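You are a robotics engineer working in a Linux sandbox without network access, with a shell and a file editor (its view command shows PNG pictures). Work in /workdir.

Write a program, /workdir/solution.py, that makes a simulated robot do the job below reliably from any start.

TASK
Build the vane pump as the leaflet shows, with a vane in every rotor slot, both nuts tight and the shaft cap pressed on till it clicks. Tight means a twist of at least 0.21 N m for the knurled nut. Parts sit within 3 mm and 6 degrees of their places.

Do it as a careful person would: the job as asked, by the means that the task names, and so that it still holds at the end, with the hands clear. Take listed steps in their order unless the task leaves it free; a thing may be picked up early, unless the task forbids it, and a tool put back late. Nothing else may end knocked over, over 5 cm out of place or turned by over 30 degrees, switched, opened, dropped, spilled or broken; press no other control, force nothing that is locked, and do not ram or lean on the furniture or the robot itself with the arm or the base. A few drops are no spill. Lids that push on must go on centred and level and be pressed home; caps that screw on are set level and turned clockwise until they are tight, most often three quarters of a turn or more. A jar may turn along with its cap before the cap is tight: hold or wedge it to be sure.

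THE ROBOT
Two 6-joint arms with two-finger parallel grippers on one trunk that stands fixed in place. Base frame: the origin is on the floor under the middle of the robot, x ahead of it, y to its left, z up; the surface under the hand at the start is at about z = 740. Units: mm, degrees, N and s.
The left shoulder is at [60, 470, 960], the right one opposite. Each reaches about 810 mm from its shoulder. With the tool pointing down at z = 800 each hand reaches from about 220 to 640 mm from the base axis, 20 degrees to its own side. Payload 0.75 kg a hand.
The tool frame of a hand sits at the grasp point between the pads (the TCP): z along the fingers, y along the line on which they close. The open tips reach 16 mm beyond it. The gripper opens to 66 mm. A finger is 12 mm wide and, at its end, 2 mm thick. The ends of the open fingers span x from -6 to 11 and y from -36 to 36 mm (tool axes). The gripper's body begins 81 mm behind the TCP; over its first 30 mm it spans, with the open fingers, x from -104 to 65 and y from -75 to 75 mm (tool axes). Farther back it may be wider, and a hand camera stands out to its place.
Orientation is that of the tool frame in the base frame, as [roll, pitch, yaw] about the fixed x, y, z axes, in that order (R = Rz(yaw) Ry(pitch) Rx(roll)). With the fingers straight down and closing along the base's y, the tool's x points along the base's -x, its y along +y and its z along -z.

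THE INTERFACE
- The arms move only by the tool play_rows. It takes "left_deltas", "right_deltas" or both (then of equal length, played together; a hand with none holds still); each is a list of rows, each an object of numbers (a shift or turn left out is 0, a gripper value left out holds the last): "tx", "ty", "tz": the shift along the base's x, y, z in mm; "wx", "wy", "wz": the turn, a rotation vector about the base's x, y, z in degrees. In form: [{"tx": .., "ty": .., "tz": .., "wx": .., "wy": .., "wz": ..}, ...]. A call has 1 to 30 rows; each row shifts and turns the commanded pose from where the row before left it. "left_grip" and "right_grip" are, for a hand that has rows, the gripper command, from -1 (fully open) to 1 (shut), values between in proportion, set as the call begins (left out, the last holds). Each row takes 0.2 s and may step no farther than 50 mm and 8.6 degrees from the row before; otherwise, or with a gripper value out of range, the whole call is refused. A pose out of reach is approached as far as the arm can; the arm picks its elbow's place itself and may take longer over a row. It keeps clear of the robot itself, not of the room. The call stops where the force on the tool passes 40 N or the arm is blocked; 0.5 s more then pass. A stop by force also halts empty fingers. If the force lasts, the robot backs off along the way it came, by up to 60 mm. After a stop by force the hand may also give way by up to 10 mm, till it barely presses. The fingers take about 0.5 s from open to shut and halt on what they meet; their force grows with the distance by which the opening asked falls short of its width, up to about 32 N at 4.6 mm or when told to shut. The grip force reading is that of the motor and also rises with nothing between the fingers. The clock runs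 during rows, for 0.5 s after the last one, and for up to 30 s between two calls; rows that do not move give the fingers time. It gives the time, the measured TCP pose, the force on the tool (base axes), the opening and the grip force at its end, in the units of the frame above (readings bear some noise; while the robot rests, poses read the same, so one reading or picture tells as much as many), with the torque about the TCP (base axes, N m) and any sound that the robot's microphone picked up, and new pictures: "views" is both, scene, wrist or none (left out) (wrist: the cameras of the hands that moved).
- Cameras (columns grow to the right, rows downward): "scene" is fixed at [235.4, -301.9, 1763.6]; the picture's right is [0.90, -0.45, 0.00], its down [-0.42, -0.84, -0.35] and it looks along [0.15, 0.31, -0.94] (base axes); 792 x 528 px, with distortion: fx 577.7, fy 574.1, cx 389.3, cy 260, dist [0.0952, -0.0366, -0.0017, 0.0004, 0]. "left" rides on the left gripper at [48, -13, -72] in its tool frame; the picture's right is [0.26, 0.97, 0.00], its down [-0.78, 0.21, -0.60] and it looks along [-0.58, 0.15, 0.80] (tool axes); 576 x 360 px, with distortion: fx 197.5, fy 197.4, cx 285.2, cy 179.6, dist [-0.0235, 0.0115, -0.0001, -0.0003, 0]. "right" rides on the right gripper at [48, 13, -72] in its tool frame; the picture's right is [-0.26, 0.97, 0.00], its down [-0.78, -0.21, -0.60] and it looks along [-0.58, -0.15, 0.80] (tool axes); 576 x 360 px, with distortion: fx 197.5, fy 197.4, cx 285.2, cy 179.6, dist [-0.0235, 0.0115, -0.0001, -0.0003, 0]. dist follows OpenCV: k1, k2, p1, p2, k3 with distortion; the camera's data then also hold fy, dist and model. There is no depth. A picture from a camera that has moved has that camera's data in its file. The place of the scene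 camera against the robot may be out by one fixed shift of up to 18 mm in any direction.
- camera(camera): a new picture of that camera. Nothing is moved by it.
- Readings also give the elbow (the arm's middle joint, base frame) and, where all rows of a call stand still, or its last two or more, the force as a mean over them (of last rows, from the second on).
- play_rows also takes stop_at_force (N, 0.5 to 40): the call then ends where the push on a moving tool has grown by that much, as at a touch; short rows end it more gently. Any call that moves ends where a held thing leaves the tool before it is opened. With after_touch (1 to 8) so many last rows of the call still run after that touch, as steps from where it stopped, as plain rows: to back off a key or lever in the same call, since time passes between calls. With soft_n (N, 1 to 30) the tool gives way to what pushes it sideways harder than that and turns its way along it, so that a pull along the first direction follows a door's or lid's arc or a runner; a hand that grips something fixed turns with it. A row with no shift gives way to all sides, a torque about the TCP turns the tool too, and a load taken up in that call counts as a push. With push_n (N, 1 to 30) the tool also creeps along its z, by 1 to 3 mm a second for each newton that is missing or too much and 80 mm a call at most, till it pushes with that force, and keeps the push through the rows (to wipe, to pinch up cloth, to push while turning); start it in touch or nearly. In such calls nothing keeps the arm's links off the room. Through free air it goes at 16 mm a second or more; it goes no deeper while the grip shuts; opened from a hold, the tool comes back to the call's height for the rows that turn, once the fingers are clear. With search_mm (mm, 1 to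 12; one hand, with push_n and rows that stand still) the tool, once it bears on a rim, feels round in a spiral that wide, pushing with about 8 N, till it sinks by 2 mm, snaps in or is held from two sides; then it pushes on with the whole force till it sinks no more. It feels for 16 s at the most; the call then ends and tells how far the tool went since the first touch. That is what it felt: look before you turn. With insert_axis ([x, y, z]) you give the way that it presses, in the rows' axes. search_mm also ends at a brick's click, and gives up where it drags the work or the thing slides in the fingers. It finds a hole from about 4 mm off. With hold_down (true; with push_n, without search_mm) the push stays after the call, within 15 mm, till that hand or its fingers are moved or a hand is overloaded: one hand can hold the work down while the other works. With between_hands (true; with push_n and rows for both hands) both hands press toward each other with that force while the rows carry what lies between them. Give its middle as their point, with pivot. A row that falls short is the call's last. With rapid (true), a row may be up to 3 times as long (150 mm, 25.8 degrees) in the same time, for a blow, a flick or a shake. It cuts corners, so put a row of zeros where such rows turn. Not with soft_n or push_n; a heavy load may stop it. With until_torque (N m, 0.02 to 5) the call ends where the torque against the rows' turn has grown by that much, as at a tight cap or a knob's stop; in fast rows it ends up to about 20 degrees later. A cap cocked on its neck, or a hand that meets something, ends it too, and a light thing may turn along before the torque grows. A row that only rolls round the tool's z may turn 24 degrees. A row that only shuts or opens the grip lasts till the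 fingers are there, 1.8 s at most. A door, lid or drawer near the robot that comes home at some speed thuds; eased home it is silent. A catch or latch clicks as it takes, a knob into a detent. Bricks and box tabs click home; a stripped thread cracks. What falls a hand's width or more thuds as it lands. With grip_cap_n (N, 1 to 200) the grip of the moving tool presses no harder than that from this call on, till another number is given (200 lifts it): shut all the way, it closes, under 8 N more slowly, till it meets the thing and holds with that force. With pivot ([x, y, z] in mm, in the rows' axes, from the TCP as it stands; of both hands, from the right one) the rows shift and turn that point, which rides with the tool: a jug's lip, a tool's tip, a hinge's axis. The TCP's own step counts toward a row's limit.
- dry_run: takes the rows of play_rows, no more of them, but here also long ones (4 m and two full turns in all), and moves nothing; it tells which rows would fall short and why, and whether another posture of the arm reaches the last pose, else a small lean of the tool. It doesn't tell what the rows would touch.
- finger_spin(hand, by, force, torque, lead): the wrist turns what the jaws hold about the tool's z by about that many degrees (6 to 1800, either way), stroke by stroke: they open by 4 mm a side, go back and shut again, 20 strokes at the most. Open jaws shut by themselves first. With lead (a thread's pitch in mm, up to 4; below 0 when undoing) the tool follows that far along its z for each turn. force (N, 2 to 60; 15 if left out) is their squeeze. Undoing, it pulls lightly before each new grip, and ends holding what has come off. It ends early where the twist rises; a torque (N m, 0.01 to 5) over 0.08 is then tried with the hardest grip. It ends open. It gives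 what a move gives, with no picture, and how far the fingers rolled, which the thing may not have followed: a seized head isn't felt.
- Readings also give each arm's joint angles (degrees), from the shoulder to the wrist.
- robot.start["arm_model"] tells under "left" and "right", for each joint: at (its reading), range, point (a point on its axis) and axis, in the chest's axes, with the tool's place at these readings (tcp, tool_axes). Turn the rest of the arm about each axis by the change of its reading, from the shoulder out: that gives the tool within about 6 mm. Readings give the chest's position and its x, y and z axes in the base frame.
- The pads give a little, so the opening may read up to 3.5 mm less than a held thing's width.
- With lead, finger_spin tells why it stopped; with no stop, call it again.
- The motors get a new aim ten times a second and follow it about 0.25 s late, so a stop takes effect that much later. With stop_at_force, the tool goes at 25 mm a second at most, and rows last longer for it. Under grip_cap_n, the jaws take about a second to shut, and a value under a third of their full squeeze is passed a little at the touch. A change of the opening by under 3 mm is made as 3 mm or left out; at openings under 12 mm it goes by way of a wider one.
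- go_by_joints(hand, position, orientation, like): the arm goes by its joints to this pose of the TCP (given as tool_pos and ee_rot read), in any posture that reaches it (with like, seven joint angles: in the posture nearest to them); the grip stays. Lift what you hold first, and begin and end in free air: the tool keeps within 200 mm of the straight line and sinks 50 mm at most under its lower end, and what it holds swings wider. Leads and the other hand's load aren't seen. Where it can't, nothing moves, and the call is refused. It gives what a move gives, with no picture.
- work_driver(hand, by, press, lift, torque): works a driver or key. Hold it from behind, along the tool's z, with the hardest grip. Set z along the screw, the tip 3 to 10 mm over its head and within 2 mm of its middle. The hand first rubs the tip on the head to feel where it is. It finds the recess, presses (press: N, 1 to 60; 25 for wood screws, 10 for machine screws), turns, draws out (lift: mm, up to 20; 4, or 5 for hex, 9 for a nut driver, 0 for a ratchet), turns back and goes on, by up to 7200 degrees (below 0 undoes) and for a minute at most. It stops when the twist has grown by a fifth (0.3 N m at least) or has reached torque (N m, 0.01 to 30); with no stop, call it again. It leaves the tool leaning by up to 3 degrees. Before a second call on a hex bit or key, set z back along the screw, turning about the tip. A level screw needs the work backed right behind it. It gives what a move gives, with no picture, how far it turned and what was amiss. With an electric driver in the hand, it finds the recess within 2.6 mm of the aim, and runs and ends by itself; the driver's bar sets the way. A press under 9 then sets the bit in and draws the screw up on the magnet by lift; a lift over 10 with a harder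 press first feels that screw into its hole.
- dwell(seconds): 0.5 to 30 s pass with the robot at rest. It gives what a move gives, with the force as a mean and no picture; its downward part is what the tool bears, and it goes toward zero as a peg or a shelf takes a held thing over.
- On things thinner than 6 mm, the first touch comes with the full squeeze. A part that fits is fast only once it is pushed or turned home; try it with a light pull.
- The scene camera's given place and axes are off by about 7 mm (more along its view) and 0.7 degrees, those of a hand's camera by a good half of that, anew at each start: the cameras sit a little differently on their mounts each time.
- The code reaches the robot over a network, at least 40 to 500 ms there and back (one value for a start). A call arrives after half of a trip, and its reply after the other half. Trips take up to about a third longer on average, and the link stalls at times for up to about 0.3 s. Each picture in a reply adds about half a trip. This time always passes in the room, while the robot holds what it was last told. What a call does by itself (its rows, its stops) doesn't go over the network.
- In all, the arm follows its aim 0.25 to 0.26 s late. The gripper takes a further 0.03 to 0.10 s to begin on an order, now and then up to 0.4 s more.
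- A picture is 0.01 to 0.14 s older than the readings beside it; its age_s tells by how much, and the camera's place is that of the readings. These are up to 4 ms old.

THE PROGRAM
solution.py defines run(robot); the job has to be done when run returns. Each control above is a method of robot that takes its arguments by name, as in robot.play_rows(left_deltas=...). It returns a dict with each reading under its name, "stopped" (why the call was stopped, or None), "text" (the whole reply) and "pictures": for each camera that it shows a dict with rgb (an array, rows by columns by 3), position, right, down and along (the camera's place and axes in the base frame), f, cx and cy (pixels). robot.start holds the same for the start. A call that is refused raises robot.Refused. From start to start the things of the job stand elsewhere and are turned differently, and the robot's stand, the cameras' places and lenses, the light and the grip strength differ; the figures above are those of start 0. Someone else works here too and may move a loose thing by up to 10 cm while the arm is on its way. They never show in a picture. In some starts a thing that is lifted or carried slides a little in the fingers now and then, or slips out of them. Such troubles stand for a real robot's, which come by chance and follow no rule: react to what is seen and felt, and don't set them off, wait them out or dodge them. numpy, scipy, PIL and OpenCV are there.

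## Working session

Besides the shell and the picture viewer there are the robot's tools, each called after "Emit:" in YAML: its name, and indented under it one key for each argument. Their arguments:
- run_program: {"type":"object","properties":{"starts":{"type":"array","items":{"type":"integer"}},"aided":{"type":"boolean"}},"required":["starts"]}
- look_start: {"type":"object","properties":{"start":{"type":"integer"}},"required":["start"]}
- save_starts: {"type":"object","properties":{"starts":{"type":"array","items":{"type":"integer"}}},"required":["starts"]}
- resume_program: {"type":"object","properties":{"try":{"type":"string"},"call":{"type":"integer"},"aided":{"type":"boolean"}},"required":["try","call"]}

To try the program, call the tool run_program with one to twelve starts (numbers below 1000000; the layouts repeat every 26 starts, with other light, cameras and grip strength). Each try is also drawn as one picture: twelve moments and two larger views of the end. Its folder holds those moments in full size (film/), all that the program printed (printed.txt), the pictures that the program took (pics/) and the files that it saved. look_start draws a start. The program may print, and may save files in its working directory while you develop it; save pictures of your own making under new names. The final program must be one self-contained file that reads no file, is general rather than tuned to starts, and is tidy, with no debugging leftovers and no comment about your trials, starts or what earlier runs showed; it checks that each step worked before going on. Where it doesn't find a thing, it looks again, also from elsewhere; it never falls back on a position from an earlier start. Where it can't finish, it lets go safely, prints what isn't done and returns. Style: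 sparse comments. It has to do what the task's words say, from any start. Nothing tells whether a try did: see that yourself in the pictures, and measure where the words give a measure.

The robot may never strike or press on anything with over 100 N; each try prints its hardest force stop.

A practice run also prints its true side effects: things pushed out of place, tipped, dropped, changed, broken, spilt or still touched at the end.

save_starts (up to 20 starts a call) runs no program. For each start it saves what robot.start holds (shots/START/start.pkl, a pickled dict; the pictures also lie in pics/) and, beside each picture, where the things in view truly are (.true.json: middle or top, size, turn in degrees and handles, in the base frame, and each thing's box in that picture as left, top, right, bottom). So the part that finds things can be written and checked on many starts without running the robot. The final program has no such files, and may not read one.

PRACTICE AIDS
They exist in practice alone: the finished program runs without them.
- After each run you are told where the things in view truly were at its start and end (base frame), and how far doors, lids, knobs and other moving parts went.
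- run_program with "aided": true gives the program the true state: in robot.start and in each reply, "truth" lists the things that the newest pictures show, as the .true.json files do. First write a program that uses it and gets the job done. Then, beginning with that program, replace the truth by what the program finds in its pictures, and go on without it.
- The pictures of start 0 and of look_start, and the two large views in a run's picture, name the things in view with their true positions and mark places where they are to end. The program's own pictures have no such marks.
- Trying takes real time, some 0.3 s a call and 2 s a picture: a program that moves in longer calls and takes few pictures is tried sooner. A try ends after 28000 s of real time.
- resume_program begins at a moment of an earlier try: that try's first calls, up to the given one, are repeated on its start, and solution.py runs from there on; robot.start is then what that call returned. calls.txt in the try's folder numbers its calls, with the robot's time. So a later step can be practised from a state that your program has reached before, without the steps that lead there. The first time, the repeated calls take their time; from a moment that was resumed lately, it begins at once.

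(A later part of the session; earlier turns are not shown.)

```bash
cd /workdir && cat src/i_cell.py
```

```text
# ---------------------------------------------------------------- the robot in its room

TABLE_AREA, LEAFLET_AREA = (225, 790, -600, 640), (560, 900, -350, 350)
LEANS = {**dict.fromkeys(PLATES, (9, 9)), **dict.fromkeys((NUT, CAP, ROTOR), (2, 3))}
FIRM, TUMBLED = (0.3, 0.15), (4, 10)
LEVELS = (0, 10, 15, 18, 26)
FINGER_TONES = (62, 110)
IN_PLACE = (0.2, 0.2, 0.05, 0.3, 0.3, 0.5)


def area_round(point, reach):
    return max(point[0] - reach, TABLE_AREA[0]), point[0] + reach, point[1] - reach, point[1] + reach


class Cell:
    def __init__(self, robot):
        self.robot, self.world = robot, World()
        self.arms = {name: Arm(self, name) for name in SIDES}
        self.clicked = False
        self.take(robot.start)
        self.base, self.tray, self.board, self.leaflet, self.ring, self.cover, self.cap, *self.nuts = (
            Thing(self.world, kind) for kind in (BASE, TRAY, BOARD, LEAFLET, RING, COVER, CAP, NUT, NUT))
        *self.pins, self.shaft, self.rotor = (Thing(self.world, kind) for kind, _ in TRAY_PLACES[:4])
        self.vanes = [Thing(self.world, VANE) for _ in range(6)]
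        self.bronze, self.steel = (Thing(self.world, kind) for kind, _ in BOARD_PLACES)
        self.views, self.gains = {}, {name: exposure(picture) for name, picture in robot.start['pictures'].items()}

    def take(self, reply):
        for arm in self.arms.values():
            arm.take(reply)
        heard = ' '.join(line for line in reply.get('text', '').split('\n') if line.startswith('heard'))
        self.clicked |= 'snap' in heard or 'click' in heard
        return reply

    def other(self, arm):
        return self.arms['left' if arm.name == 'right' else 'right']

    def room(self, *without):
        without += tuple(arm.load for arm in self.arms.values())
        return STAND + Body([(t.kind.shape, t.pose()) for t in self.world.known() if t not in without])

    def snap(self, *arms):
        reply = self.take(self.robot.play_rows(views='wrist', **{arm.name + '_deltas': [{}] for arm in arms}))
        return {arm: reply['pictures'].get(arm.name) or self.robot.camera(camera=arm.name)['pictures'][arm.name]
                for arm in arms}

    def look(self, arms, *focus, jolt=1.0):
        """Takes pictures with the hands' cameras and fits the things in focus, the loads and what lies near."""
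        for t in self.world.things:
            t.score = t.size = 0.0
        loads = [arm.load for arm in self.arms.values() if arm.load]
        for load in loads:
            load.doubt(pinch_doubt(load.M, 0.2 * jolt, 0.6 * jolt))
        for arm, picture in self.snap(*arms).items():
            self.views[arm] = View(picture, self.gains[arm.name])
        for arm in arms:
            self.fit_view(arm, [t.root() for t in focus], loads)

    def fit_view(self, arm, focus, loads):
        view, camera = self.views[arm], arm.hand.camera
        rays = {t: camera.pose()[:3, 3] - t.middle() for t in self.world.known()
                if t.root() is t and t is not self.leaflet and t not in focus + loads}
        near = [t for t, ray in rays.items() if norm(ray) < min(180 + t.kind.radius, 2.2 * ray[2])]
        for lead in sorted(dict.fromkeys(focus + loads), key=lambda t: t.parent is not arm.hand):
            if lead in loads:
                wideners = [lambda: lead.doubt(pinch_doubt(lead.M, 3, 7, lead.parent.opening))]
            else:
                wideners = [arm.hand.loosen] + [arm.hand.unlearn] * (lead is self.base)
            least = 0.4 if lead not in loads else 0.36 if lead.size < 10 else 0.45
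            self.world.observe(view, camera, self.world.group(lead), least, *wideners)
        for lead in near:
            self.world.observe(view, camera, self.world.group(lead), 0.62)

    def go(self, arm, goal):
        """Takes a hand to goal by a clear way, if there is one."""
        other = arm_body(self.other(arm))
        free = hand_body(max(arm.hand.opening, arm.asked), arm.load).clearance(goal[None], other)[0] > 2
        if free and arm.burden(arm.hand.joints()) > HEAVY + 10 and (corners := tuck(arm, self.room() + other)):
            arm.follow(joint_path(corners))
        corners = find_way(arm, goal, self.room() + other) if free else None
        if corners is None:
            return False
        if arm.follow(joint_path(corners))['stopped']:
            raise Trouble(f'the {arm.name} hand was stopped on its way')
        if norm(delta(arm.pose(), goal)[:3]) > 4:
            arm.settle(arm.aim)
        return norm(delta(arm.pose(), goal)[:3]) < 30

    def go_home(self, arm):
        return self.go(arm, home_pose(arm.name))

    def get_to(self, arm, goal):
        """Takes a hand to goal, sending the other one home if it is in the way."""
        if self.go(arm, goal):
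            return True
        other = self.other(arm)
        return (self.go_home(other) or self.go_home(arm) and self.go_home(other)) and self.go(arm, goal)

    def travel(self, arm, goal):
        if not self.get_to(arm, goal):
            raise Trouble(f'the {arm.name} hand finds no clear way')

    def make_room(self, arm, poses):
        other = self.other(arm)
        if hand_body(OPEN, arm.load).clearance(np.array(poses), arm_body(other)).min() < 2:
            self.go_home(other)

    def calibrate(self, arm):
        """Fits a hand's camera to its fingers at two openings, against another background if need be."""
        done = 0
        for pose in (home_pose(arm.name), moved(home_pose(arm.name), (60, 0, -40, 0, 15, 0))):
            arm.jump(pose)
            for opening in (OPEN, 22, 44, 56, 32):
                if done < 2:
                    arm.grip(opening, 4)
                    view = View(self.snap(arm)[arm], self.gains[arm.name], FINGER_TONES)
                    done += self.world.calibrate(view, arm.hand)
            arm.grip(OPEN)
            if done:
                return
        raise Trouble(f'the {arm.name} camera does not show its fingers')

    def ground(self, points):
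        """The height of what lies uppermost at points of the table."""
        heights = TABLE + np.arange(125)
        columns = (points * (1, 1, 0))[:, None] + np.outer(heights, UP)
        inside = np.any([s.distance(columns) < 0.1 for s in self.room().solids if s.radius > 32], 0)
        return np.where(inside, heights, TABLE).max(-1)

    def sightings(self, view, camera, thing, area, lean, anyhow=False):
        """Where a view may show a thing that stands on the table, or that lies anyhow on anything."""
        kind, thing.known = thing.kind, False
        twins = [t.middle() for t in self.world.known() if t.kind is kind and t.parent is not self.rotor]

        def likely(pose):
            middle = xf(pose, kind.middle)
            if any(norm((middle - twin)[:2]) < kind.high[0] + 6 for twin in twins):
                return False
            x, y, _ = xf(inv(self.leaflet.pose()), middle)
            if kind.holds and self.leaflet.known and abs(y) < 212 and x > (-25 if kind.colour == 'metal' else 0):
                return False
            if len(levels) == 1:
                return True
            under = self.ground(xf(pose, kind.spots)) - xf(pose, kind.shape.skin)[:, 2].min()
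            return under.min() < 4 and under.max() > -4

        levels = [BODY_TOP if kind is BASE else TABLE + 7 if kind in PLATES else TABLE]
        if anyhow and (kind in SMALL or kind in PLATES and thing.fell):
            levels = [*(TABLE + np.array(LEVELS)), *self.ground(self.base.pose()[None, :3, 3])]
        rests = [flat(z=z) @ rest for z in levels for rest in (kind.rests if thing.fell else kind.rests[:1])]
        return self.world.find(view, camera, kind, rests, area, lean, likely)

    def seek(self, view, camera, thing, area=TABLE_AREA, least=0.5, anyhow=False):
        """Looks for a thing in a view, and enters it."""
        kind, lean = thing.kind, LEANS.get(thing.kind, FIRM)
        found = self.sightings(view, camera, thing, area, lean, anyhow)
        if not found or found[0][0] < least:
            return False
        score, pose, level = found[0]
        if kind in (BASE, BOARD, TRAY) and yaw_of(pose) > 0:
            pose, level = pose @ flat(yaw=180), level @ flat(yaw=180)
        self.world.enter(view, camera, thing, (score, pose, level), lean)
        contents = {TRAY: zip(self.pins + [self.shaft, self.rotor] + self.vanes, TRAY_PLACES),
                    BOARD: zip((self.bronze, self.steel), BOARD_PLACES)}
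        for part, (_, M) in contents.get(kind, ()):
            if not part.seen:
                part.put(thing, M, IN_PLACE)
        return True

    def inspect(self, arm, target, distance, apart=None):
        """Brings a hand's camera to look down on target, from another side than apart; False if it has no such view."""
        views, room = viewpoints(arm.name, target, (distance, distance + 40), (50, 65, 80), (14,)), self.room()
        q, eyes = inverse(arm.name, views), views[:, :3, 3] + views[:, :3, :3] @ CAMERA[arm.name][:3, 3]
        cost = strain(q) + np.nan_to_num(np.abs(q - arm.hand.joints())).max(1) / 100 + 0.6 * views[:, 2, 2]
        if apart is not None:
            alike = (eyes - target) @ (apart - target) / norm(eyes - target, axis=1) / norm(apart - target)
            cost += 8 * np.maximum(alike - 0.6, 0)
        order = np.argsort(cost)[:min((cost < np.inf).sum(), 50)]
        if len(order):
            screens = [s for s in room.solids if s.distance(target) > 0]
            marks = target + np.array(grid((-7, 0, 7), (-7, 0, 7), [1]))
            cost[order] += 2 * crowding(hand_body(OPEN, arm.load).clearance(views[order], room), 20, FAR)
            cost[order] += [3 * hidden(screens, eyes[i], marks).mean() for i in order]
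        return any(cost[i] < np.inf and self.get_to(arm, views[i]) for i in sorted(order, key=lambda i: cost[i])[:3])

    def nearest(self, point):
        return self.arms['left' if point[1] > 0 else 'right']

    def look_at(self, point, distance, *focus, apart=None):
        """Looks down on a point with the nearer hand that can, and returns that hand."""
        distance += 0 if self.base.known and self.tray.known else 70
        for arm in self.nearest(point), self.other(self.nearest(point)):
            if not arm.load and self.inspect(arm, point, distance, apart):
                self.look([arm], *focus)
                return arm
        return None

    def looks_round(self, point, distance, *focus):
        """Looks at a point from one side and then from another; yields the hand that has looked."""
        eye = None
        for _ in range(2):
            if arm := self.look_at(point, distance, *focus, apart=eye):
                eye = arm.hand.camera.pose()[:3, 3]
                yield arm

    def seek_near(self, arm, thing, point, reach, least):
        return self.seek(self.views[arm], arm.hand.camera, thing, area_round(point, reach), least, True)

    def identify(self, arm, thing):
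        """Whether a loose plate is the one it is taken for; if the latest picture has another, that is entered."""
        alike = [t for t in (self.ring, self.steel, self.cover) if t.root() is not self.base]
        if thing not in alike or thing.parent:
            return True
        camera, pose = arm.hand.camera, thing.pose()
        shots = [(self.views[arm], inv(camera.pose()), self.world.solids_but(camera, BOARD, RING, STEEL, COVER))]
        fits = {t: fit_shots(t.kind, pose @ flat(z=thing.kind.spots[0, 2] - t.kind.spots[0, 2]), shots) for t in alike}
        other = max(alike, key=lambda t: fits[t][1])
        log('   identify', *['%s %.2f' % (nm(t), fits[t][1]) for t in alike])
        if fits[other][1] < max(fits[thing][1] + 0.1, 0.65):
            return True
        if not other.known or norm(other.middle() - thing.middle()) > 25:
            other.put(None, fits[other][2], np.zeros(6))
            other.unsettle(3, 5, 5, 3)
        thing.known = thing.seen = False
        return False

    def borne_out(self, thing):
        """Looks at a thing from near, and forgets it if it is neither there nor close by."""
        point = thing.middle()
        thing.unsettle(3, 0, 0, 0)
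        arm = self.look_at(point, 150, thing)
        thing.known = bool(arm) and (thing.score > 0.48 or self.seek_near(arm, thing, point, 70, 0.58))
        return thing.known and self.identify(arm, thing)

    def overviews(self):
        """Pictures from the scene camera, with the arms parked so that each shows what the ones before hid."""
        eye, points = self.world.scene.pose()[:3, 3], np.array(grid(range(260, 700, 30), range(-500, 530, 30), [TABLE]))
        for _ in range(3):
            if len(points):
                for name, arm in self.arms.items():
                    self.go(arm, min(parks(name), key=lambda pose: shadow(name, pose, eye, points).sum()))
                points = points[np.any([shadow(name, arm.pose(), eye, points) for name, arm in self.arms.items()], 0)]
                yield View(self.robot.camera(camera='scene')['pictures']['scene'], self.gains['scene'])

    def pinpoint(self, thing, point):
        """Looks at a point from two sides, and enters a fallen thing in the pose that both pictures bear out best."""
        kind, shots, guesses, room = thing.kind, [], [], self.room()
        for way, arm in zip((1, -1), self.looks_round(point, 140)):
            view, camera = self.views[arm], arm.hand.camera
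            shots.append((view, inv(camera.pose()), self.world.solids_but(camera, BOARD)))
            found = self.sightings(view, camera, thing, area_round(point, 45), TUMBLED, True)
            guesses += [(pose, way) for _, pose, _ in found[:7]]
        body = Body([(kind.shape, np.eye(4))])
        fits = [fit_shots(kind, pose, shots[::way], spread) for pose, way in guesses for spread in ((9, 14), (3, 3))]
        log('   fits', *['%.0f/%.2f/t%.0f/%.0f' % (f[0], f[1], tilt_of(f[2]), body.clearance(f[2][None], room)[0]) for f in sorted(fits, key=lambda f: -f[0])[:5]])
        sunk = -12 if kind in PLATES else -5
        fits = [f for f in fits if f[1] > 0.5 and sunk < body.clearance(f[2][None], room)[0] < 7]
        if not fits:
            return False
        pose = max(fits, key=lambda f: f[0])[2]
        self.enter_fallen(thing, face_up(kind, pose, shots) if kind in PLATES else pose)
        self.world.observe(view, camera, [thing], 0.45)
        return True

    def enter_fallen(self, thing, pose):
        """Enters a thing at a pose, level on its ground if it is nearly so; of like ends the handier is its top."""
        kind, point = thing.kind, xf(pose, thing.kind.middle)
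        if kind in (PIN, VANE, ROTOR) and pose[:3, 2] @ (shoulder(self.nearest(point).name) - point + 1000 * UP) < 0:
            pose = pose @ frame(kind.height * UP, ry(180))
        if kind.period != 180 and abs(pose[2, 2]) < 0.7:
            pose = pose @ flat(yaw=heading(-pose[2, :2]))
        level = kind.level(pose, self.ground(xf(pose, kind.spots)).max())
        rests = norm(kind.attitude(level) - kind.attitude(pose)) < 0.15 and norm(xf(level, kind.middle) - point) < 4.5
        thing.put(None, level if rests else pose, np.zeros(6))
        thing.unsettle(*((3, 0.5, 0.7, 3) if rests else (3, 2, 3, 3)))

    def follow_up(self, view, camera, thing, area, least, tried):
        """Looks for a thing in a view and then from near; tried lists the places that proved wrong."""
        if not thing.fell or not thing.kind.holds:
            return self.seek(view, camera, thing, area, least, True) and self.borne_out(thing)
        most = len(tried) + 3
        for score, pose, _ in self.sightings(view, camera, thing, area, TUMBLED, True):
            point = xf(pose, thing.kind.middle)
            if score > least - 0.13 and len(tried) < most and all(norm(point - p) > 22 for p in tried):
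                tried.append(point)
                log('   try', S(point, 0), '%.2f' % score)
                if self.pinpoint(thing, point):
                    return True
        return False

    def seek_about(self, thing, point, distance, tried, apart=None):
        arm = self.look_at(point, distance, apart=apart)
        return arm and self.follow_up(self.views[arm], arm.hand.camera, thing, area_round(point, 160), 0.45, tried)

    def locate(self, thing):
        """Finds a thing anew: round about where it was, then from the scene camera, then all over the table."""
        holder, last, tried = thing.parent, [thing.middle()] if thing.seen else [], []
        if thing.known and holder in (self.tray, self.board):
            self.look_at(last[0], 220, holder)
            if holder.score < 0.4:
                self.locate(holder)
                self.look_at(thing.middle(), 180, thing)
            if thing.score > 0.48:
                return
        thing.known = False
        for point in last:
            point, camera = point * (1, 1, 0) + UP * (TABLE + 20), self.nearest(point).hand.camera
            if (self.seek_about(thing, point, 200, tried)
                    or self.seek_about(thing, point, 250, tried, camera.pose()[:3, 3])):
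                return
        if any(self.follow_up(view, self.world.scene, thing, TABLE_AREA, 0.4, tried) for view in self.overviews()):
            return
        thing.fell = True
        places = np.array(grid((350, 560), range(-450, 500, 225), [TABLE + 10]))
        for point in sorted(places, key=lambda p: norm(p - last[0]) if last else 0):
            if self.seek_about(thing, point, 210, tried):
                return
        raise Lost(f'the {thing.kind.name} is nowhere to be seen')

    def survey(self):
        self.world.scene.put(None, View(self.robot.start['pictures']['scene']).pose, (16, 16, 20, 0.7, 0.7, 0.7))
        for arm in self.arms.values():
            self.calibrate(arm)
        things = (self.leaflet, self.tray, self.base, self.board, self.cover, self.ring, self.cap, *self.nuts)
        for view in self.overviews():
            for thing in things:
                if not thing.known:
                    area = LEAFLET_AREA if thing is self.leaflet else TABLE_AREA
                    self.seek(view, self.world.scene, thing, area, 0.55 if thing.kind in LEANS else 0.4)
            if all(thing.known for thing in things):
                break
        for thing in (self.board, self.base, self.tray):
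            if thing.known:
                self.look_at(thing.middle(), 230, thing)
            if not thing.known or thing.score < 0.4:
                self.locate(thing)
        arm = self.other(self.nearest(self.base.middle()))
        if self.inspect(arm, self.base.middle(), 200):
            self.look([arm], self.base)
```

```bash
cd /workdir && cat src/f_world.py
```

```text
# ---------------------------------------------------------------- what is known, and how well

STATES = 204
FLOOR = np.diag([0.1, 0.1, 0.1, 0.15, 0.15, 0.15]) ** 2
JOINT_ERROR = np.array([0.8, 1.0, 1.0, 2.0, 2.0, 2.5])
JOINT_PLAY = np.array([0.25, 0.35, 0.35, 0.7, 0.7, 0.7])


class Node:
    """A pose under a parent; its error has six entries in the world's covariance."""

    def __init__(self, world, parent=None, M=np.eye(4), sigma=np.zeros(6)):
        self.world, self.index = world, world.claim(self)
        self.put(parent, M, sigma)

    def put(self, parent, M, sigma):
        self.parent, self.M = parent, M
        self.world.P[self.index] = self.world.P[:, self.index] = 0
        self.doubt(sigma)

    def doubt(self, sigma):
        sigma = np.asarray(sigma, float)
        self.world.P[self.index, self.index] += sigma if sigma.ndim == 2 else np.diag(sigma ** 2)

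    def pose(self):
        return self.parent.pose() @ self.M if self.parent else self.M

    def slope(self):
        J = self.parent.slope() if self.parent else np.zeros((6, STATES))
        J[:, self.index] += adjoint(self.pose())
        return J

    def correct(self, dx):
        self.M = self.M @ nudge(dx[self.index])


class Hand:
    """A tool frame: the joints as read, plus a lasting error and a play that changes as they move."""

    def __init__(self, world, name):
        self.world, self.name, self.parent = world, name, None
        self.index, self.play_index = world.claim(self), world.claim()
        self.q, self.offset, self.play = None, np.zeros(6), np.zeros(6)
        self.opening = OPEN
        world.P[self.index, self.index] = np.diag(JOINT_ERROR ** 2)
        world.P[self.play_index, self.play_index] = np.diag(JOINT_PLAY ** 2)
        self.camera = Node(world, self, CAMERA[name], (2.5, 3.2, 5.5, 0.35, 0.35, 0.35))

    def read(self, q, opening):
        if self.q is not None:
            step = np.abs(q - self.q)
            self.forget(np.where(step > 0.05, step, 0).clip(0, 1.5) / 40 + norm(step) / 70)
        self.q, self.opening = q, opening

    def forget(self, amount):
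        keep, P, i = np.exp(-amount * np.ones(6)), self.world.P, self.play_index
        self.play *= keep
        P[i] *= keep[:, None]
        P[:, i] *= keep
        P[i, i] += np.diag(JOINT_PLAY ** 2 * (1 - keep ** 2))

    def loosen(self):
        self.world.P[self.play_index, self.play_index] += np.diag(1.5 * JOINT_PLAY) ** 2

    def unlearn(self):
        self.world.P[self.index, self.index] += np.diag(JOINT_ERROR) ** 2

    def error(self):
        return self.offset + self.play

    def joints(self):
        return self.q + self.error()

    def pose(self):
        return forward(self.name, self.joints())

    def slope(self):
        J = np.zeros((6, STATES))
        J[:, self.index] = J[:, self.play_index] = jacobian(self.name, self.joints(), np.zeros(3))
        return J

    def correct(self, dx):
        self.offset += dx[self.index]
        self.play += dx[self.play_index]

    def shape(self):
        return hand_shape(round(self.opening))


class Thing(Node):
    def __init__(self, world, kind):
        super().__init__(world)
        self.kind, self.known, self.seen, self.fell = kind, False, False, False
        self.score = self.size = 0.0
        world.things.append(self)

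    def put(self, parent, M, sigma):
        super().put(parent, M, sigma)
        self.known = self.seen = True

    def root(self):
        return self.parent.root() if isinstance(self.parent, Thing) else self

    def middle(self):
        return xf(self.pose(), self.kind.middle)

    def oriented(self):
        """Whether a turn about the vertical shows on it."""
        return bool(self.kind.period) or abs(self.pose()[2, 2]) < 0.7

    def unsettle(self, across, height, tilt, yaw):
        self.doubt(lying_doubt(self.pose(), across, height, tilt, yaw * self.oriented()))

    def solids(self, M=np.eye(4)):
        M = M @ self.pose()
        return [s.at(M) for s in self.kind.shape.solids]


class World:
    """Poses of hands, cameras and things, kept in one Kalman filter that is fed with edges."""

    def __init__(self):
        self.P, self.nodes, self.used, self.things = np.zeros((STATES, STATES)), [], 0, []
        self.hands = {name: Hand(self, name) for name in SIDES}
        self.scene = Node(self)

    def claim(self, node=None):
        self.nodes += [node] if node else []
        self.used += 6
        return slice(self.used - 6, self.used)

    def known(self):
        return [t for t in self.things if t.known]

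    def correct(self, dx):
        for node in self.nodes:
            node.correct(dx)

    def relative(self, camera, node):
        """The node's pose in the camera's frame, and its slope by the state in the node's own axes."""
        pose = node.pose()
        return inv(camera.pose()) @ pose, adjoint(inv(pose)) @ (node.slope() - camera.slope())

    def screens(self, camera):
        """Solids in the camera's frame, by their owner."""
        back = inv(camera.pose())
        out = {t: t.solids(back) for t in self.known()}
        for hand in self.hands.values():
            solids, M = hand.shape().solids, back @ hand.pose()
            out[hand] = [s.at(M, 0.9) for s in solids[:4]] if camera.parent is hand else [s.at(M, 1.5) for s in solids]
        return out

    def solids_but(self, camera, *kinds):
        return [s for owner, solids in self.screens(camera).items()
                if getattr(owner, 'kind', None) not in kinds for s in solids]

    def sights(self, view, camera, things):
        screens, back = self.screens(camera), inv(camera.pose())
        out = {}
        for t in things:
            M = back @ t.pose()
            if view.shows(xf(M, t.kind.shape.skin[::3])).any():
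                others = [s for owner, solids in screens.items() if owner is not t for s in solids]
                sight = Sight.of(view, t.kind.shape, M, others)
                if len(sight.P) >= 4:
                    out[t] = sight
        return out

    def absorb(self, camera, lead, M, sights):
        """Takes in the edges of the sights, starting with lead at pose M in the camera."""
        now, A = self.relative(camera, lead)
        total = self.P @ A.T @ np.linalg.solve(A @ self.P @ A.T + FLOOR * 0.1, local_delta(now, M))
        self.correct(total)
        sights = sights()
        if not sights:
            self.correct(-total)
            return sights
        for spread in (1.6, 1.3, 1.0, 1.0):
            rows, pulls = [], []
            for node, sight in sights.items():
                M, A = self.relative(camera, node)
                H, g = sight.terms(M, spread)
                soften = np.linalg.inv(np.eye(6) + H @ FLOOR)
                rows.append((A, soften @ H @ A))
                pulls.append(soften @ g)
            A, HA = (np.vstack(part) for part in zip(*rows))
            gain = np.linalg.solve(np.eye(len(A)) + A @ self.P @ HA.T, A @ self.P).T
            dx = gain @ (np.concatenate(pulls) + HA @ total) - total
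            self.correct(dx)
            total += dx
        self.P -= gain @ HA @ self.P
        self.P = (self.P + self.P.T) / 2
        return sights

    def match(self, view, camera, group):
        """Where a view has a group of things that lie firmly together: (the first one's pose, score, size), or None."""
        sights, lead = self.sights(view, camera, group), group[0]
        if sum(s.size for s in sights.values()) < 7:
            return None
        M, A = self.relative(camera, lead)
        inner = {t: inv(lead.pose()) @ t.pose() for t in sights}
        whole = Sight(view, np.vstack([xf(inner[t], s.P) for t, s in sights.items()]),
                      np.vstack([s.D @ inner[t][:3, :3].T for t, s in sights.items()]),
                      np.concatenate([s.weight for s in sights.values()]), lead.kind.edge_colour)
        return *whole.search(M, A @ self.P @ A.T + FLOOR), whole.size

    def accept(self, view, camera, group, M):
        for t, sight in self.absorb(camera, group[0], M, lambda: self.sights(view, camera, group)).items():
            score = sight.score(self.relative(camera, t)[0])
            t.score = (t.score * t.size + score * sight.size) / (t.size + sight.size)
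            t.size += sight.size

    def observe(self, view, camera, group, least, *wideners):
        """Fits a group to a view. If it fits poorly, each widener makes room for a clearly better fit."""
        found = self.match(view, camera, group)
        for widen in wideners:
            if found and found[1] < least + 0.15:
                before = self.P.copy()
                widen()
                wider = self.match(view, camera, group)
                if wider and wider[1] > max(found[1], least + 0.03) + max(0.12, 2 / wider[2]):
                    found = wider
                else:
                    self.P[:] = before
        if found and found[1] > least:
            self.accept(view, camera, group, found[0])
        return bool(found) and found[1] > least

    def group(self, lead):
        return [lead] + [t for t in self.known() if t is not lead and t.root() is lead]

    def calibrate(self, view, hand):
        """Finds where a hand's camera sits from the outline of its fingers."""
        shape, view.faint = hand_shape(round(hand.opening, 1)), 5.0
        M, A = self.relative(hand.camera, hand)
        keep = view.shows(xf(M, shape.P))
        sight = Sight(view, shape.P[keep], shape.D[keep], np.ones(keep.sum()))
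        cov = A @ self.P @ A.T
        wide = min(max(2 * sight.blur(M, cov), 2), 14)
        poses = [sight.settle(M, M, cov, np.geomspace(spread, 1.2, 14)) for spread in (wide, wide / 2)]
        M = max(poses + [sight.search(M, cov)[0]], key=sight.score)
        if sight.score(M) < 0.68:
            return False
        self.absorb(hand.camera, hand, M, lambda: {hand: sight})
        return True

    def candidates(self, view, camera, kind, rest, area, count):
        """Poses, turned about the vertical from rest, where the picture has the kind's colour: (value, pose)."""
        spots, skin = xf(rest, kind.spots), xf(rest, kind.shape.skin)
        spots = spots[spots[:, 2] < TABLE + 30] if kind is LEAFLET else spots
        level, spots = spots[:, 2].mean(), spots[:, :2]
        step = float(np.clip(kind.radius / 14, 1.5, 5))
        pad = norm(skin[:, :2], axis=1).max() + 14
        x, y = np.meshgrid(np.arange(area[0] - pad, area[1] + pad, step), np.arange(area[2] - pad, area[3] + pad, step))
        points, eye = np.stack([x, y, 0 * x + level], -1), camera.pose()[:3, 3]
        C = xf(inv(camera.pose()), points)
        like = np.where(view.shows(C), view.sample(view.likeness(kind.colour), C), 0.25).astype(np.float32)
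        lit = like > 0.3
        behind = C[lit] * (eye[2] - TABLE) / (eye[2] - level)
        like[lit] *= 1 - 0.6 * hidden(self.solids_but(camera, BOARD, TRAY), np.zeros(3), behind)
        like = cv2.GaussianBlur(like, (0, 0), 1.0)
        ground = view.ground_edges(xf(inv(camera.pose()), points)) if kind is BRONZE else None
        rim = np.array([(skin[np.argmax(skin @ d)] + 11 * d)[:2] for d in FACES[:16]])
        if kind is LEAFLET:
            rim = np.r_[spots - (22, 0), [(4, -222), (4, 222)] * 2]
        period = kind.period if tilt_of(rest) < 10 or tilt_of(rest) > 170 else 360
        yaws = np.arange(-30, 31, 5) if kind is LEAFLET else np.arange(0, period, 10 if kind.radius > 80 else 15) - 180
        best, best_yaw, n = np.full(like.shape, -1, np.float32), np.zeros(like.shape), int(pad / step) + 4
        for yaw in yaws if len(yaws) else [0]:
            kernel = np.zeros((2 * n + 1,) * 2, np.float32)
            for P, weight in ((spots, 1), (rim, -0.7)):
                u, v = (P @ rz(yaw)[:2, :2].T / step + n + 0.5).astype(int).T
                np.add.at(kernel, (v, u), weight / len(P))
            value = cv2.filter2D(like, -1, kernel)
            if kind is BRONZE:
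                value = 0.4 * value + outline_match(ground, kind.shape.P @ rz(yaw).T, kind.shape.D @ rz(yaw).T, step, n)
            best_yaw[value > best] = yaw
            best = np.maximum(best, value)
        inside = (x > area[0]) & (x < area[1]) & (y > area[2]) & (y < area[3])
        v, u = np.nonzero((best >= cv2.dilate(best, np.ones((9, 9)))) & inside & (best > 0.16))
        return [(best[v[i], u[i]], flat(x[v[i], u[i]], y[v[i], u[i]], 0, best_yaw[v[i], u[i]]) @ rest)
                for i in np.argsort(-best[v, u])[:count]]

    def find(self, view, camera, kind, rests, area, lean, likely, count=6):
        """Looks for a thing within area: a list of (score, pose, the level pose it was sought from), the best first.

        rests are the ways it may lie, lean is the spread of its height and tilt, likely tells where it can be."""
        back, eye = inv(camera.pose()), camera.pose()[:3, 3]
        screens, found = self.solids_but(camera, BOARD), []
        for rest in rests:
            places = [c for c in self.candidates(view, camera, kind, rest, area, count) if likely(c[1])]
            if kind in PLATES:
                places += [(value, pose @ flat(yaw=yaw)) for value, pose in places[:2] for yaw in (45, 90, 135)]
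            for value, pose in places:
                ray = (pose[:3, 3] - eye) / (pose[2, 3] - eye[2])
                J = adjoint(frame(-pose[:3, 3])) @ camera.slope()
                unsure = np.diag(J @ self.P @ J.T)
                cov = np.diag([3.5, 3.5, 0, lean[1], lean[1], 6 if kind.period or abs(rest[2, 2]) < 0.7 else 0]) ** 2
                cov[:3, :3] += np.outer(ray, ray) * (lean[0] ** 2 + unsure[2])
                cov[3:5, 3:5] += np.diag(unsure[3:5])
                back_turn = adjoint(frame(R=pose[:3, :3].T))
                cov, M = back_turn @ cov @ back_turn.T, back @ pose
                sight = Sight.of(view, kind.shape, M, screens, 160)
                if len(sight.P) < 6:
                    continue
                prior, M = M, sight.search(M, cov)[0]
                sight = Sight.of(view, kind.shape, M, screens)
                if len(sight.P) < 6:
                    continue
                M = sight.settle(M, prior, cov, (1.5, 1.2, 1.0))
                share = min(sight.size / max(Sight.of(view, kind.shape, M, (), 100).size, 1) * 1.4, 1)
                score = sight.score(M) * np.sqrt(colour_score(view, kind, M, screens) * share * min(value + 0.45, 1))
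                found.append((score, camera.pose() @ M, pose))
        return sorted(found, key=lambda f: -f[0])

    def enter(self, view, camera, thing, found, lean):
        """Enters a thing where find saw it."""
        _, pose, level = found
        spin = heading((pose[:3, :3] @ level[:3, :3].T)[:, 0])
        level = frame((*pose[:2, 3], level[2, 3]), rz(spin) @ level[:3, :3])
        thing.put(None, level, np.zeros(6))
        thing.unsettle(30, *lean, 15)
        self.accept(view, camera, [thing], inv(camera.pose()) @ pose)


def colour_score(view, kind, M, screens):
    C = xf(M, kind.spots)
    C = C[view.shows(C) & ~hidden(screens, np.zeros(3), C)]
    return view.sample(view.likeness(kind.colour), C).mean() if len(C) >= 0.25 * len(kind.spots) else 0.0


def fit_shots(kind, pose, shots, spread=(9, 14)):
    """Fits a thing, from about pose, to shots (view, the room's pose in its camera, screens): evidence, score, pose."""
    about = adjoint(frame(kind.middle))
    cov, slack = (about @ np.diag([mm] * 3 + [deg] * 3) ** 2 @ about.T for mm, deg in (spread, (1.3, 1)))
    marks = []
    for view, back, screens in shots * 2:
        sight = Sight.of(view, kind.shape, back @ pose, screens, colour=kind.edge_colour)
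        if len(sight.P) < 6:
            return 0.0, 0.0, pose
        M, score = sight.search(back @ pose, cov)
        pose, cov = inv(back) @ M, np.linalg.inv(np.linalg.inv(cov) + 0.5 * sight.terms(M, 1.0)[0]) + slack
        marks.append((score * min(colour_score(view, kind, M, screens) + 0.4, 1), sight.size))
    scores, sizes = np.array(marks[len(shots):]).T
    return (scores - 0.4) @ sizes, scores.min(), pose


def face_up(kind, pose, shots):
    """A plate's pose, turned over if the shots have its wider holes where the dowels go."""
    radii, height, wider = np.arange(1.5, 7.6, 0.25), kind.spots[0, 2], 0.0
    spokes = np.array([np.outer(radii, rz(a)[:, 0]) for a in range(0, 360, 15)])
    for view, back, screens in shots:
        M = Sight.of(view, kind.shape, back @ pose, screens).search(back @ pose, np.diag([3, 3, 3, 2, 2, 2]) ** 2)[0]
        eye = inv(M)[:3, 3]
        for places in zip(STUDS, DOWELS):
            C = np.array([xf(M, spokes + (*place, height * (eye[2] > 0))) for place in places])
            if view.shows(C).all() and not hidden(screens, np.zeros(3), C[:, ::3, -1].reshape(-1, 3)).any():
                edges = norm(view.sample(view.energy, C), axis=-1) + 1e-6
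                stud, dowel = (edges @ radii / edges.sum(-1)).mean(-1)
                wider += (stud - dowel) * (eye[2] / norm(eye)) ** 2
                log('   holes %.2f' % (stud - dowel), '%.2f' % (eye[2] / norm(eye)))
    return pose if wider > 0 or wider == 0 and pose[2, 2] > 0 else pose @ frame(UP * height, ry(180))


def outline_match(field, P, D, step, n):
    """How well the top edges of the samples P, D lie on a field of edge directions, for each shift."""
    top = P[:, 2] > P[:, 2].max() - 1
    kernel = np.zeros((2 * n + 1, 2 * n + 1, 2), np.float32)
    (u, v), (dx, dy) = (P[top, :2] / step + n + 0.5).astype(int).T, D[top, :2].T
    np.add.at(kernel, (v, u), np.c_[dy * dy - dx * dx, -2 * dx * dy] / top.sum())
    return 2 * sum(cv2.filter2D(field[..., k], -1, kernel[..., k]) for k in (0, 1))


def lying_doubt(pose, across, height, tilt, yaw):
    """Covariance in a pose's own axes from spreads in the room's axes."""
    A = adjoint(frame(R=pose[:3, :3].T))
    return A @ np.diag([across, across, height, tilt, tilt, yaw]) ** 2 @ A.T
```

View /workdir/runs/049_start1019/film.png

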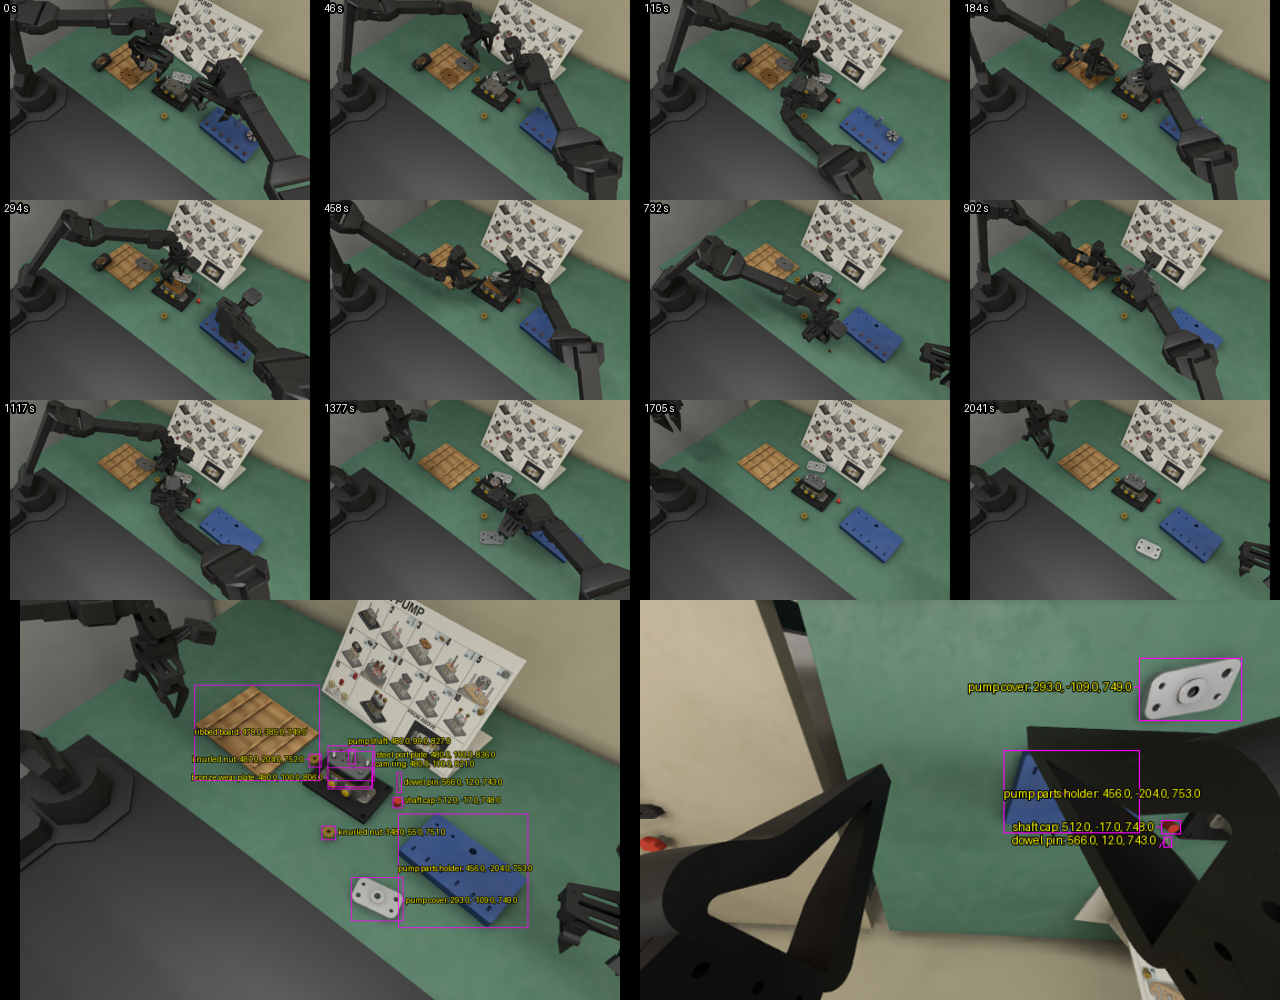

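```bash
cd /workdir && cat src/k_build.py; ls runs/049_start1019; head -5 runs/049_start1019/calls.txt; wc -l runs/049_start1019/calls.txt
```

```text
# ---------------------------------------------------------------- the pump, step by step

STROKES = range(-150, -20, 20)
NUT_SEAT, CAP_SEAT, PITCH, SLIP = 51.0, 62.0, 1.25, 840


class Builder(Fitter):
    def __init__(self, robot):
        super().__init__(robot)
        self.mishaps = (Trouble, robot.Refused, ArithmeticError, ValueError)
        self.slots, self.slipped, self.rolled = None, collections.Counter(), collections.Counter()
        self.seats = {thing: Seat(self.base, flat(*at), entries, end) for thing, at, entries, end in (
            (self.pins[0], (*DOWELS[0], -12), (12,), 3),
            (self.pins[1], (*DOWELS[1], -12), (12,), 3),
            (self.bronze, (0, 0, 0), (61, 44), 0),
            (self.shaft, (0, 0, -22), (30, 17, 13), 4),
            (self.rotor, (0, 0, 8), (64, 22), 0),
            (self.ring, (0, 0, 8), (53, 36, 22), 0),
            (self.steel, (0, 0, 30), (42, 31, 14), 0),
            (self.cover, (0, 0, 38), (34, 23, 6), 0),
            (self.nuts[0], (*STUDS[0], STUD_TOP - 2), (2,), -1),
            (self.nuts[1], (*STUDS[1], STUD_TOP - 2), (2,), -1),
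            (self.cap, (0, 0, CAP_SEAT), (10,), 4))}

    def clear_away(self, thing):
        """Moves a loose part that would be out of reach behind the built-up pump."""
        stack = Body([(Shape().block(48, 29, 15, 0, 70), self.base.pose())])
        if thing.known and min(self.pick_costs(arm, thing, thing.pose(), hold, stack).min() + hold.price
                               for arm in self.arms.values() for hold in thing.kind.holds if hold.suits(UPRIGHT)) > 3:
            self.lay_handy(thing, self.seats[thing], self.places(thing, self.seats[thing]), True)

    def fit_part(self, thing):
        self.fit(thing, self.seats[thing])

    def fit_pin(self, pin):
        """A pin that no hand can take to the far hole changes hands in the near one."""
        if pin is self.pins[0] and pin.parent is self.tray and self.plan(pin, self.seats[pin]).cost > EASY:
            self.fit(pin, self.seats[self.pins[1]])
        self.fit_part(pin)

    def stroke(self, thing, axis, grips, angles, arms=None):
        """The easiest turn of a thing by the first of angles that suits: cost, arm, first grip, angle.

        grips are tool poses on the axis, by azimuth and tilt."""
        width, best = thing.kind.holds[0].width, (np.inf, None, None, 0)
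        for arm in arms or self.arms.values():
            cost = pose_costs(arm.name, axis @ grips, 35 * UP, 0, self.room(thing), width + 14, width)
            cost += grips[..., 2, 0].clip(0)
            roll = inverse(arm.name, axis @ grips)[..., [3, 5]]
            for k, angle in enumerate(angles):
                steps = [int(np.sign(angle)) * n for n in range(int(abs(angle) / 10 + 0.9) + 1)]
                total = np.max([np.roll(cost, -n, 0) for n in steps], 0) + 0.15 * k
                jumps = np.abs(np.diff([np.roll(roll, -n, 0) for n in steps], axis=0))
                jumps = np.nan_to_num(jumps).max((0, -1), initial=0)
                total += np.where(jumps < 45, (jumps / 45) ** 2, np.inf)
                i = np.unravel_index(total.argmin(), total.shape)
                best = min(best, (total[i], arm, grips[i], angle), key=lambda b: b[0])
        return best

    def wind(self, arm, axis, start, angle, free=False, step=8.0, **options):
        """Takes the tool from the pose start round a vertical axis."""
        n = int(abs(angle) / step) + 1
        turns = np.array([flat(yaw=angle * k / n) for k in range(1, n + 1)])
        path = inverse(arm.name, axis @ turns @ inv(axis) @ start)
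        if np.isnan(path).any():
            raise Trouble(f'the {arm.name} hand cannot make the turn')
        return arm.follow(path, free, **options)

    def take_hold(self, axis, grip, angle, arm, width):
        """Brings the open fingers round a thing that is to be turned, and returns the hands that watch."""
        self.travel(arm, raised(axis.pose() @ grip, 26))
        poses = [axis.pose() @ flat(yaw=angle * k) @ grip for k in (0.5, 0, 1)]
        eyes = self.watch(arm, xf(axis.pose() @ grip, PINCH), poses)
        self.look([arm], self.base)
        arm.line(axis.pose() @ grip, 7, wait=2, **arm.fingers(width + 14))
        self.look([arm], self.base)
        arm.trim(axis.pose() @ grip, across=1.3, height=2)
        return eyes

    def rotor_yaw(self):
        return wrap(yaw_of(self.rotor.M), 60)

    def turn_rotor(self, yaw):
        """Turns the rotor, by the top of its shaft, to a yaw within the play that both have."""
        axis, width, way = Seat(self.base, flat()), SHAFT.holds[0].width, np.sign(yaw - self.rotor_yaw())
        _, arm, grip, angle = self.stroke(self.shaft, axis.pose(), pinches(SWEEP, 60), [20 * way])
        if not arm:
            raise Trouble('no hand can turn the shaft')
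        eyes = self.take_hold(axis, grip, angle, arm, width)
        arm.grip(0, 4)
        for _ in range(5 * arm.spans(width)):
            self.wind(arm, axis.pose(), arm.pose(), np.clip(yaw - self.rotor_yaw() + 2 * way, -7, 7))
            self.rotor.doubt((0.1, 0.1, 0, 0, 0, 4))
            self.look(eyes, self.base)
            log('   rotor %.1f' % self.rotor_yaw(), '%.2f' % self.rotor.score, true_of('slotted rotor', self.rotor.middle()))
            if (yaw - self.rotor_yaw()) * way < 1.5:
                self.wind(arm, axis.pose(), arm.pose(), -2.5 * way)
                break
        self.release(arm, width + 12)
        arm.line(raised(arm.pose(), 30), 8)

    def slot(self, k, yaw=0.0):
        """The seat of a vane, which may enter leaning so that the fingers miss the shaft and the studs."""
        R = rz(60 * k + yaw)
        roomy = abs(wrap(yaw_of(self.rotor.M) + 60 * k, 180)) < 30
        ways = [(abs(side) / 15 + out / 35 + abs(spin) / 15 + 0.3 * (end > 13), R @ (side, out, spin), end)
                for side, out, spin in grid((0, 6, -6), (0, 7, 14, 21)[:3 + roomy], (0, 4, -4))
                for end in (13, 17.5) if end > 13 or not side and out < 8 * roomy + 1]
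        return Seat(self.rotor, frame(R @ (16.6 if roomy else 16.1, 0, 0), R), (22,), 13, R @ (0.25, 0, 0), ways=ways)

    def share_slots(self):
        """Gives each vane the slot that it is most easily taken to."""
        costs = np.zeros((6, 6))
        for k in range(6):
            places = self.places(self.vanes[0], self.slot(k))
            costs[:, k] = [min(self.plan(vane, self.slot(k), places).cost, 4) for vane in self.vanes]
        log(costs.round(1))
        self.slots = dict(zip(self.vanes, linear_sum_assignment(costs)[1]))

    def handiest_yaw(self, vane):
        """The rotor's yaw at which the vane's slot is easiest to get at; None if the present one will do."""
        @functools.cache
        def cost(yaw):
            seat = self.slot(self.slots[vane], 0 if yaw is None else yaw - self.rotor_yaw())
            least = min(costs.min() + hold.price for (_, hold), costs in self.places(vane, seat).items())
            return least + 0.6 * (yaw is not None)

        return min((None, 0, 7, -7), key=cost) if cost(None) > 2 else None

    def fit_vane(self, vane):
        if not self.slots:
            self.share_slots()
        yaw = self.handiest_yaw(vane)
        if yaw is not None:
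            self.turn_rotor(yaw)
        self.fit(vane, self.slot(self.slots[vane]))

    def square_rotor(self, rotor):
        for _ in range(2):
            rotor.doubt((0.1, 0.1, 0, 0, 0, 2))
            self.look_at(rotor.middle(), 120, self.base)
            log('   rotor %.1f' % self.rotor_yaw(), true_of('slotted rotor', self.rotor.middle()))
            if abs(self.rotor_yaw()) < 3.5:
                return
            self.turn_rotor(0)

    def start_nut(self, nut):
        """Sets a nut on the tip of its stud and gives it the first turn."""
        arm, seat = self.fetch(nut, self.seats[nut])
        grips = np.array([[flat(yaw=a) @ inv(nut.M)] for a in SWEEP])
        _, _, grip, angle = self.stroke(nut, seat.pose(), grips, STROKES, [arm])
        if angle:
            seat = seat.turned(grip @ nut.M)
        eyes = self.line_up(arm, seat, [seat.pose() @ flat(yaw=angle * k) @ inv(nut.M) for k in (0.5, 1)])
        self.lower(seat, eyes)
        self.wind(arm, seat.pose(), self.above(arm, seat, 0), angle, push=2)
        self.let_go(seat, eyes)

    def tighten(self, nut):
        """Runs a nut down its stud, stroke by stroke, until it is so tight that the fingers keep slipping on it."""
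        axis, hold, firm = Seat(self.base, flat(*nut.M[:2, 3])), NUT.holds[0], -60 / (1 + self.rolled[nut])
        _, arm, grip, widest = self.stroke(nut, axis.pose(NUT_SEAT), pinches(SWEEP, hold.height + 0.5),
                                           [firm] if self.rolled[nut] else STROKES)
        if not arm:
            raise Trouble('no hand can turn the nut')
        log('stroke', arm.name, widest)
        eyes = self.take_hold(axis, raised(grip, nut.M[2, 3]), widest, arm, hold.width)
        easy, lead = [0.5] * 3, np.zeros(3)
        for k in range(int(3500 / -widest + SLIP / -firm) + 8):
            snug, pivot = self.slipped[nut] > 0 or nut.M[2, 3] < NUT_SEAT + 1, shifted(axis.pose(), lead)
            angle = max(widest, firm) if snug else widest
            reply = self.wind(arm, pivot, raised(pivot, nut.M[2, 3]) @ grip, angle,
                              push=2.0 * (nut.M[2, 3] > STUD_TOP - 3), wait=3, **arm.fingers(0))
            if not arm.spans(hold.width):
                self.rolled[nut] += snug
                raise Trouble('the fingers have rolled off the nut')
            # On a tight nut the wrist bears more twist and trails its aim.
            short = delta(axis.pose() @ flat(yaw=angle) @ grip, arm.pose())[5]
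            effort = short / 1.6 + reply[arm.name + '_moment'][2] / 0.2
            nut.M[2, 3] = max(nut.M[2, 3] + PITCH * angle / 360, NUT_SEAT)
            if nut.M[2, 3] > NUT_SEAT + 1.5:
                easy.append(effort)
            elif nut.M[2, 3] == NUT_SEAT or effort > np.median(easy) + 0.8:
                self.slipped[nut] -= angle
            log('   NUT', k, 'z %.1f' % nut.M[2, 3], 'o %.1f' % arm.hand.opening, 'short %.1f' % short, 'effort %.1f' % effort, self.slipped[nut], S(lead), S(reply[arm.name + '_force'], 0), true_of('knurled nut', nut.middle()))
            if self.slipped[nut] >= SLIP:
                break
            self.wind(arm, pivot, raised(pivot, nut.M[2, 3]) @ flat(yaw=angle) @ grip, -angle, wait=3,
                      **arm.fingers(hold.width + 14))
            miss = xf(arm.pose(), PINCH) - xf(axis.pose(nut.M[2, 3]) @ grip, PINCH)
            lead = np.clip(lead - 0.5 * miss, -5, 5)
            if k % 4 == 1:
                self.gauge(nut, eyes)
        self.release(arm, hold.width + 14)
        arm.line(raised(arm.pose(), 40), 8)
        self.gauge(nut, eyes)
        if self.slipped[nut] < SLIP or nut.score < 0.35:
            raise Trouble('the nut is not tight')

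    def gauge(self, nut, eyes):
        """Sees how far down its stud a nut is."""
        nut.doubt((0.1, 0.1, 0.9, 0.2, 0.2, 0))
        self.look(eyes, self.base)
        log('      seen %.1f' % nut.M[2, 3], '%.2f' % nut.score, true_of('knurled nut', nut.middle()))
        if nut.M[2, 3] > NUT_SEAT + 2:
            self.slipped[nut] = 0

    def fit_nut(self, nut):
        if nut.parent is not self.base or nut in self.begun:
            self.start_nut(nut)
        self.tighten(nut)

    def fit_cap(self, cap):
        """Sets the cap on the shaft and presses it down till it clicks."""
        if self.clicked and cap.parent is self.base and self.seats[cap].holds(cap):
            return
        arm, seat = self.fetch(cap, self.seats[cap])
        eyes = self.line_up(arm, seat)
        self.clicked = False
        self.lower(seat, eyes)
        for push in (5, 9, 13, 17, 22, 27):
            if not self.clicked:
                self.see_load(eyes, self.base, jolt=3)
                log('   CAP', push, S(seat.offset(cap)))
                arm.line(self.above(arm, seat, 0), 2, free=False, push=push)
        self.let_go(seat, eyes)
        if not self.clicked:
            raise Trouble('the cap has not clicked')

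    def steps(self):
        """The leaflet's steps: what each is called, what does it, and its part."""
        def fitting(*things):
            return [(f'fitting the {thing.kind.name}', self.fit_part, thing) for thing in things]

        return ([(f'fitting dowel pin {k + 1}', self.fit_pin, pin) for k, pin in enumerate(self.pins)]
                + fitting(self.bronze, self.shaft, self.rotor, self.ring)
                + [(f'fitting vane {k + 1}', self.fit_vane, vane) for k, vane in enumerate(self.vanes)]
                + [('squaring the rotor', self.square_rotor, self.rotor)]
                + fitting(self.steel, self.cover)
                + [(f'tightening nut {k + 1}', self.fit_nut, nut) for k, nut in enumerate(self.nuts)]
                + [('pressing the cap on', self.fit_cap, self.cap)])

    def do(self, name, step, thing):
        for attempt in range(6):
            try:
                if attempt:
                    self.recover(thing)
                return step(thing)
            except Lost:
                raise
            except self.mishaps as trouble:
                log(traceback.format_exc()[-1500:]) if not isinstance(trouble, Trouble) else None
                print(f'{name}: {trouble}')
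        raise Trouble(f'{name}: given up')

    def prepare(self):
        self.survey()
        for thing in (*self.nuts, self.cap, self.cover):
            self.do(f'moving the {thing.kind.name}', self.clear_away, thing)

    def withdraw(self):
        for arm in self.arms.values():
            try:
                self.free_hand(arm)
                self.go_home(arm)
            except self.mishaps as trouble:
                print(trouble)


def run(robot):
    builder = Builder(robot)
    steps = builder.steps()
    try:
        builder.prepare()
        while steps:
            builder.do(*steps[0])
            steps.pop(0)
    except builder.mishaps as trouble:
        print(trouble)
    builder.withdraw()
    print('Not done: ' + ', '.join(name for name, _, _ in steps) if steps else 'The pump is built.')
calls.txt
film
film.png
pics
printed.txt
solution.py
1 1.8 s go_by_joints
2 3.2 s play_rows
3 4.1 s play_rows
4 5.8 s play_rows
5 6.6 s play_rows
1178 runs/049_start1019/calls.txt
```

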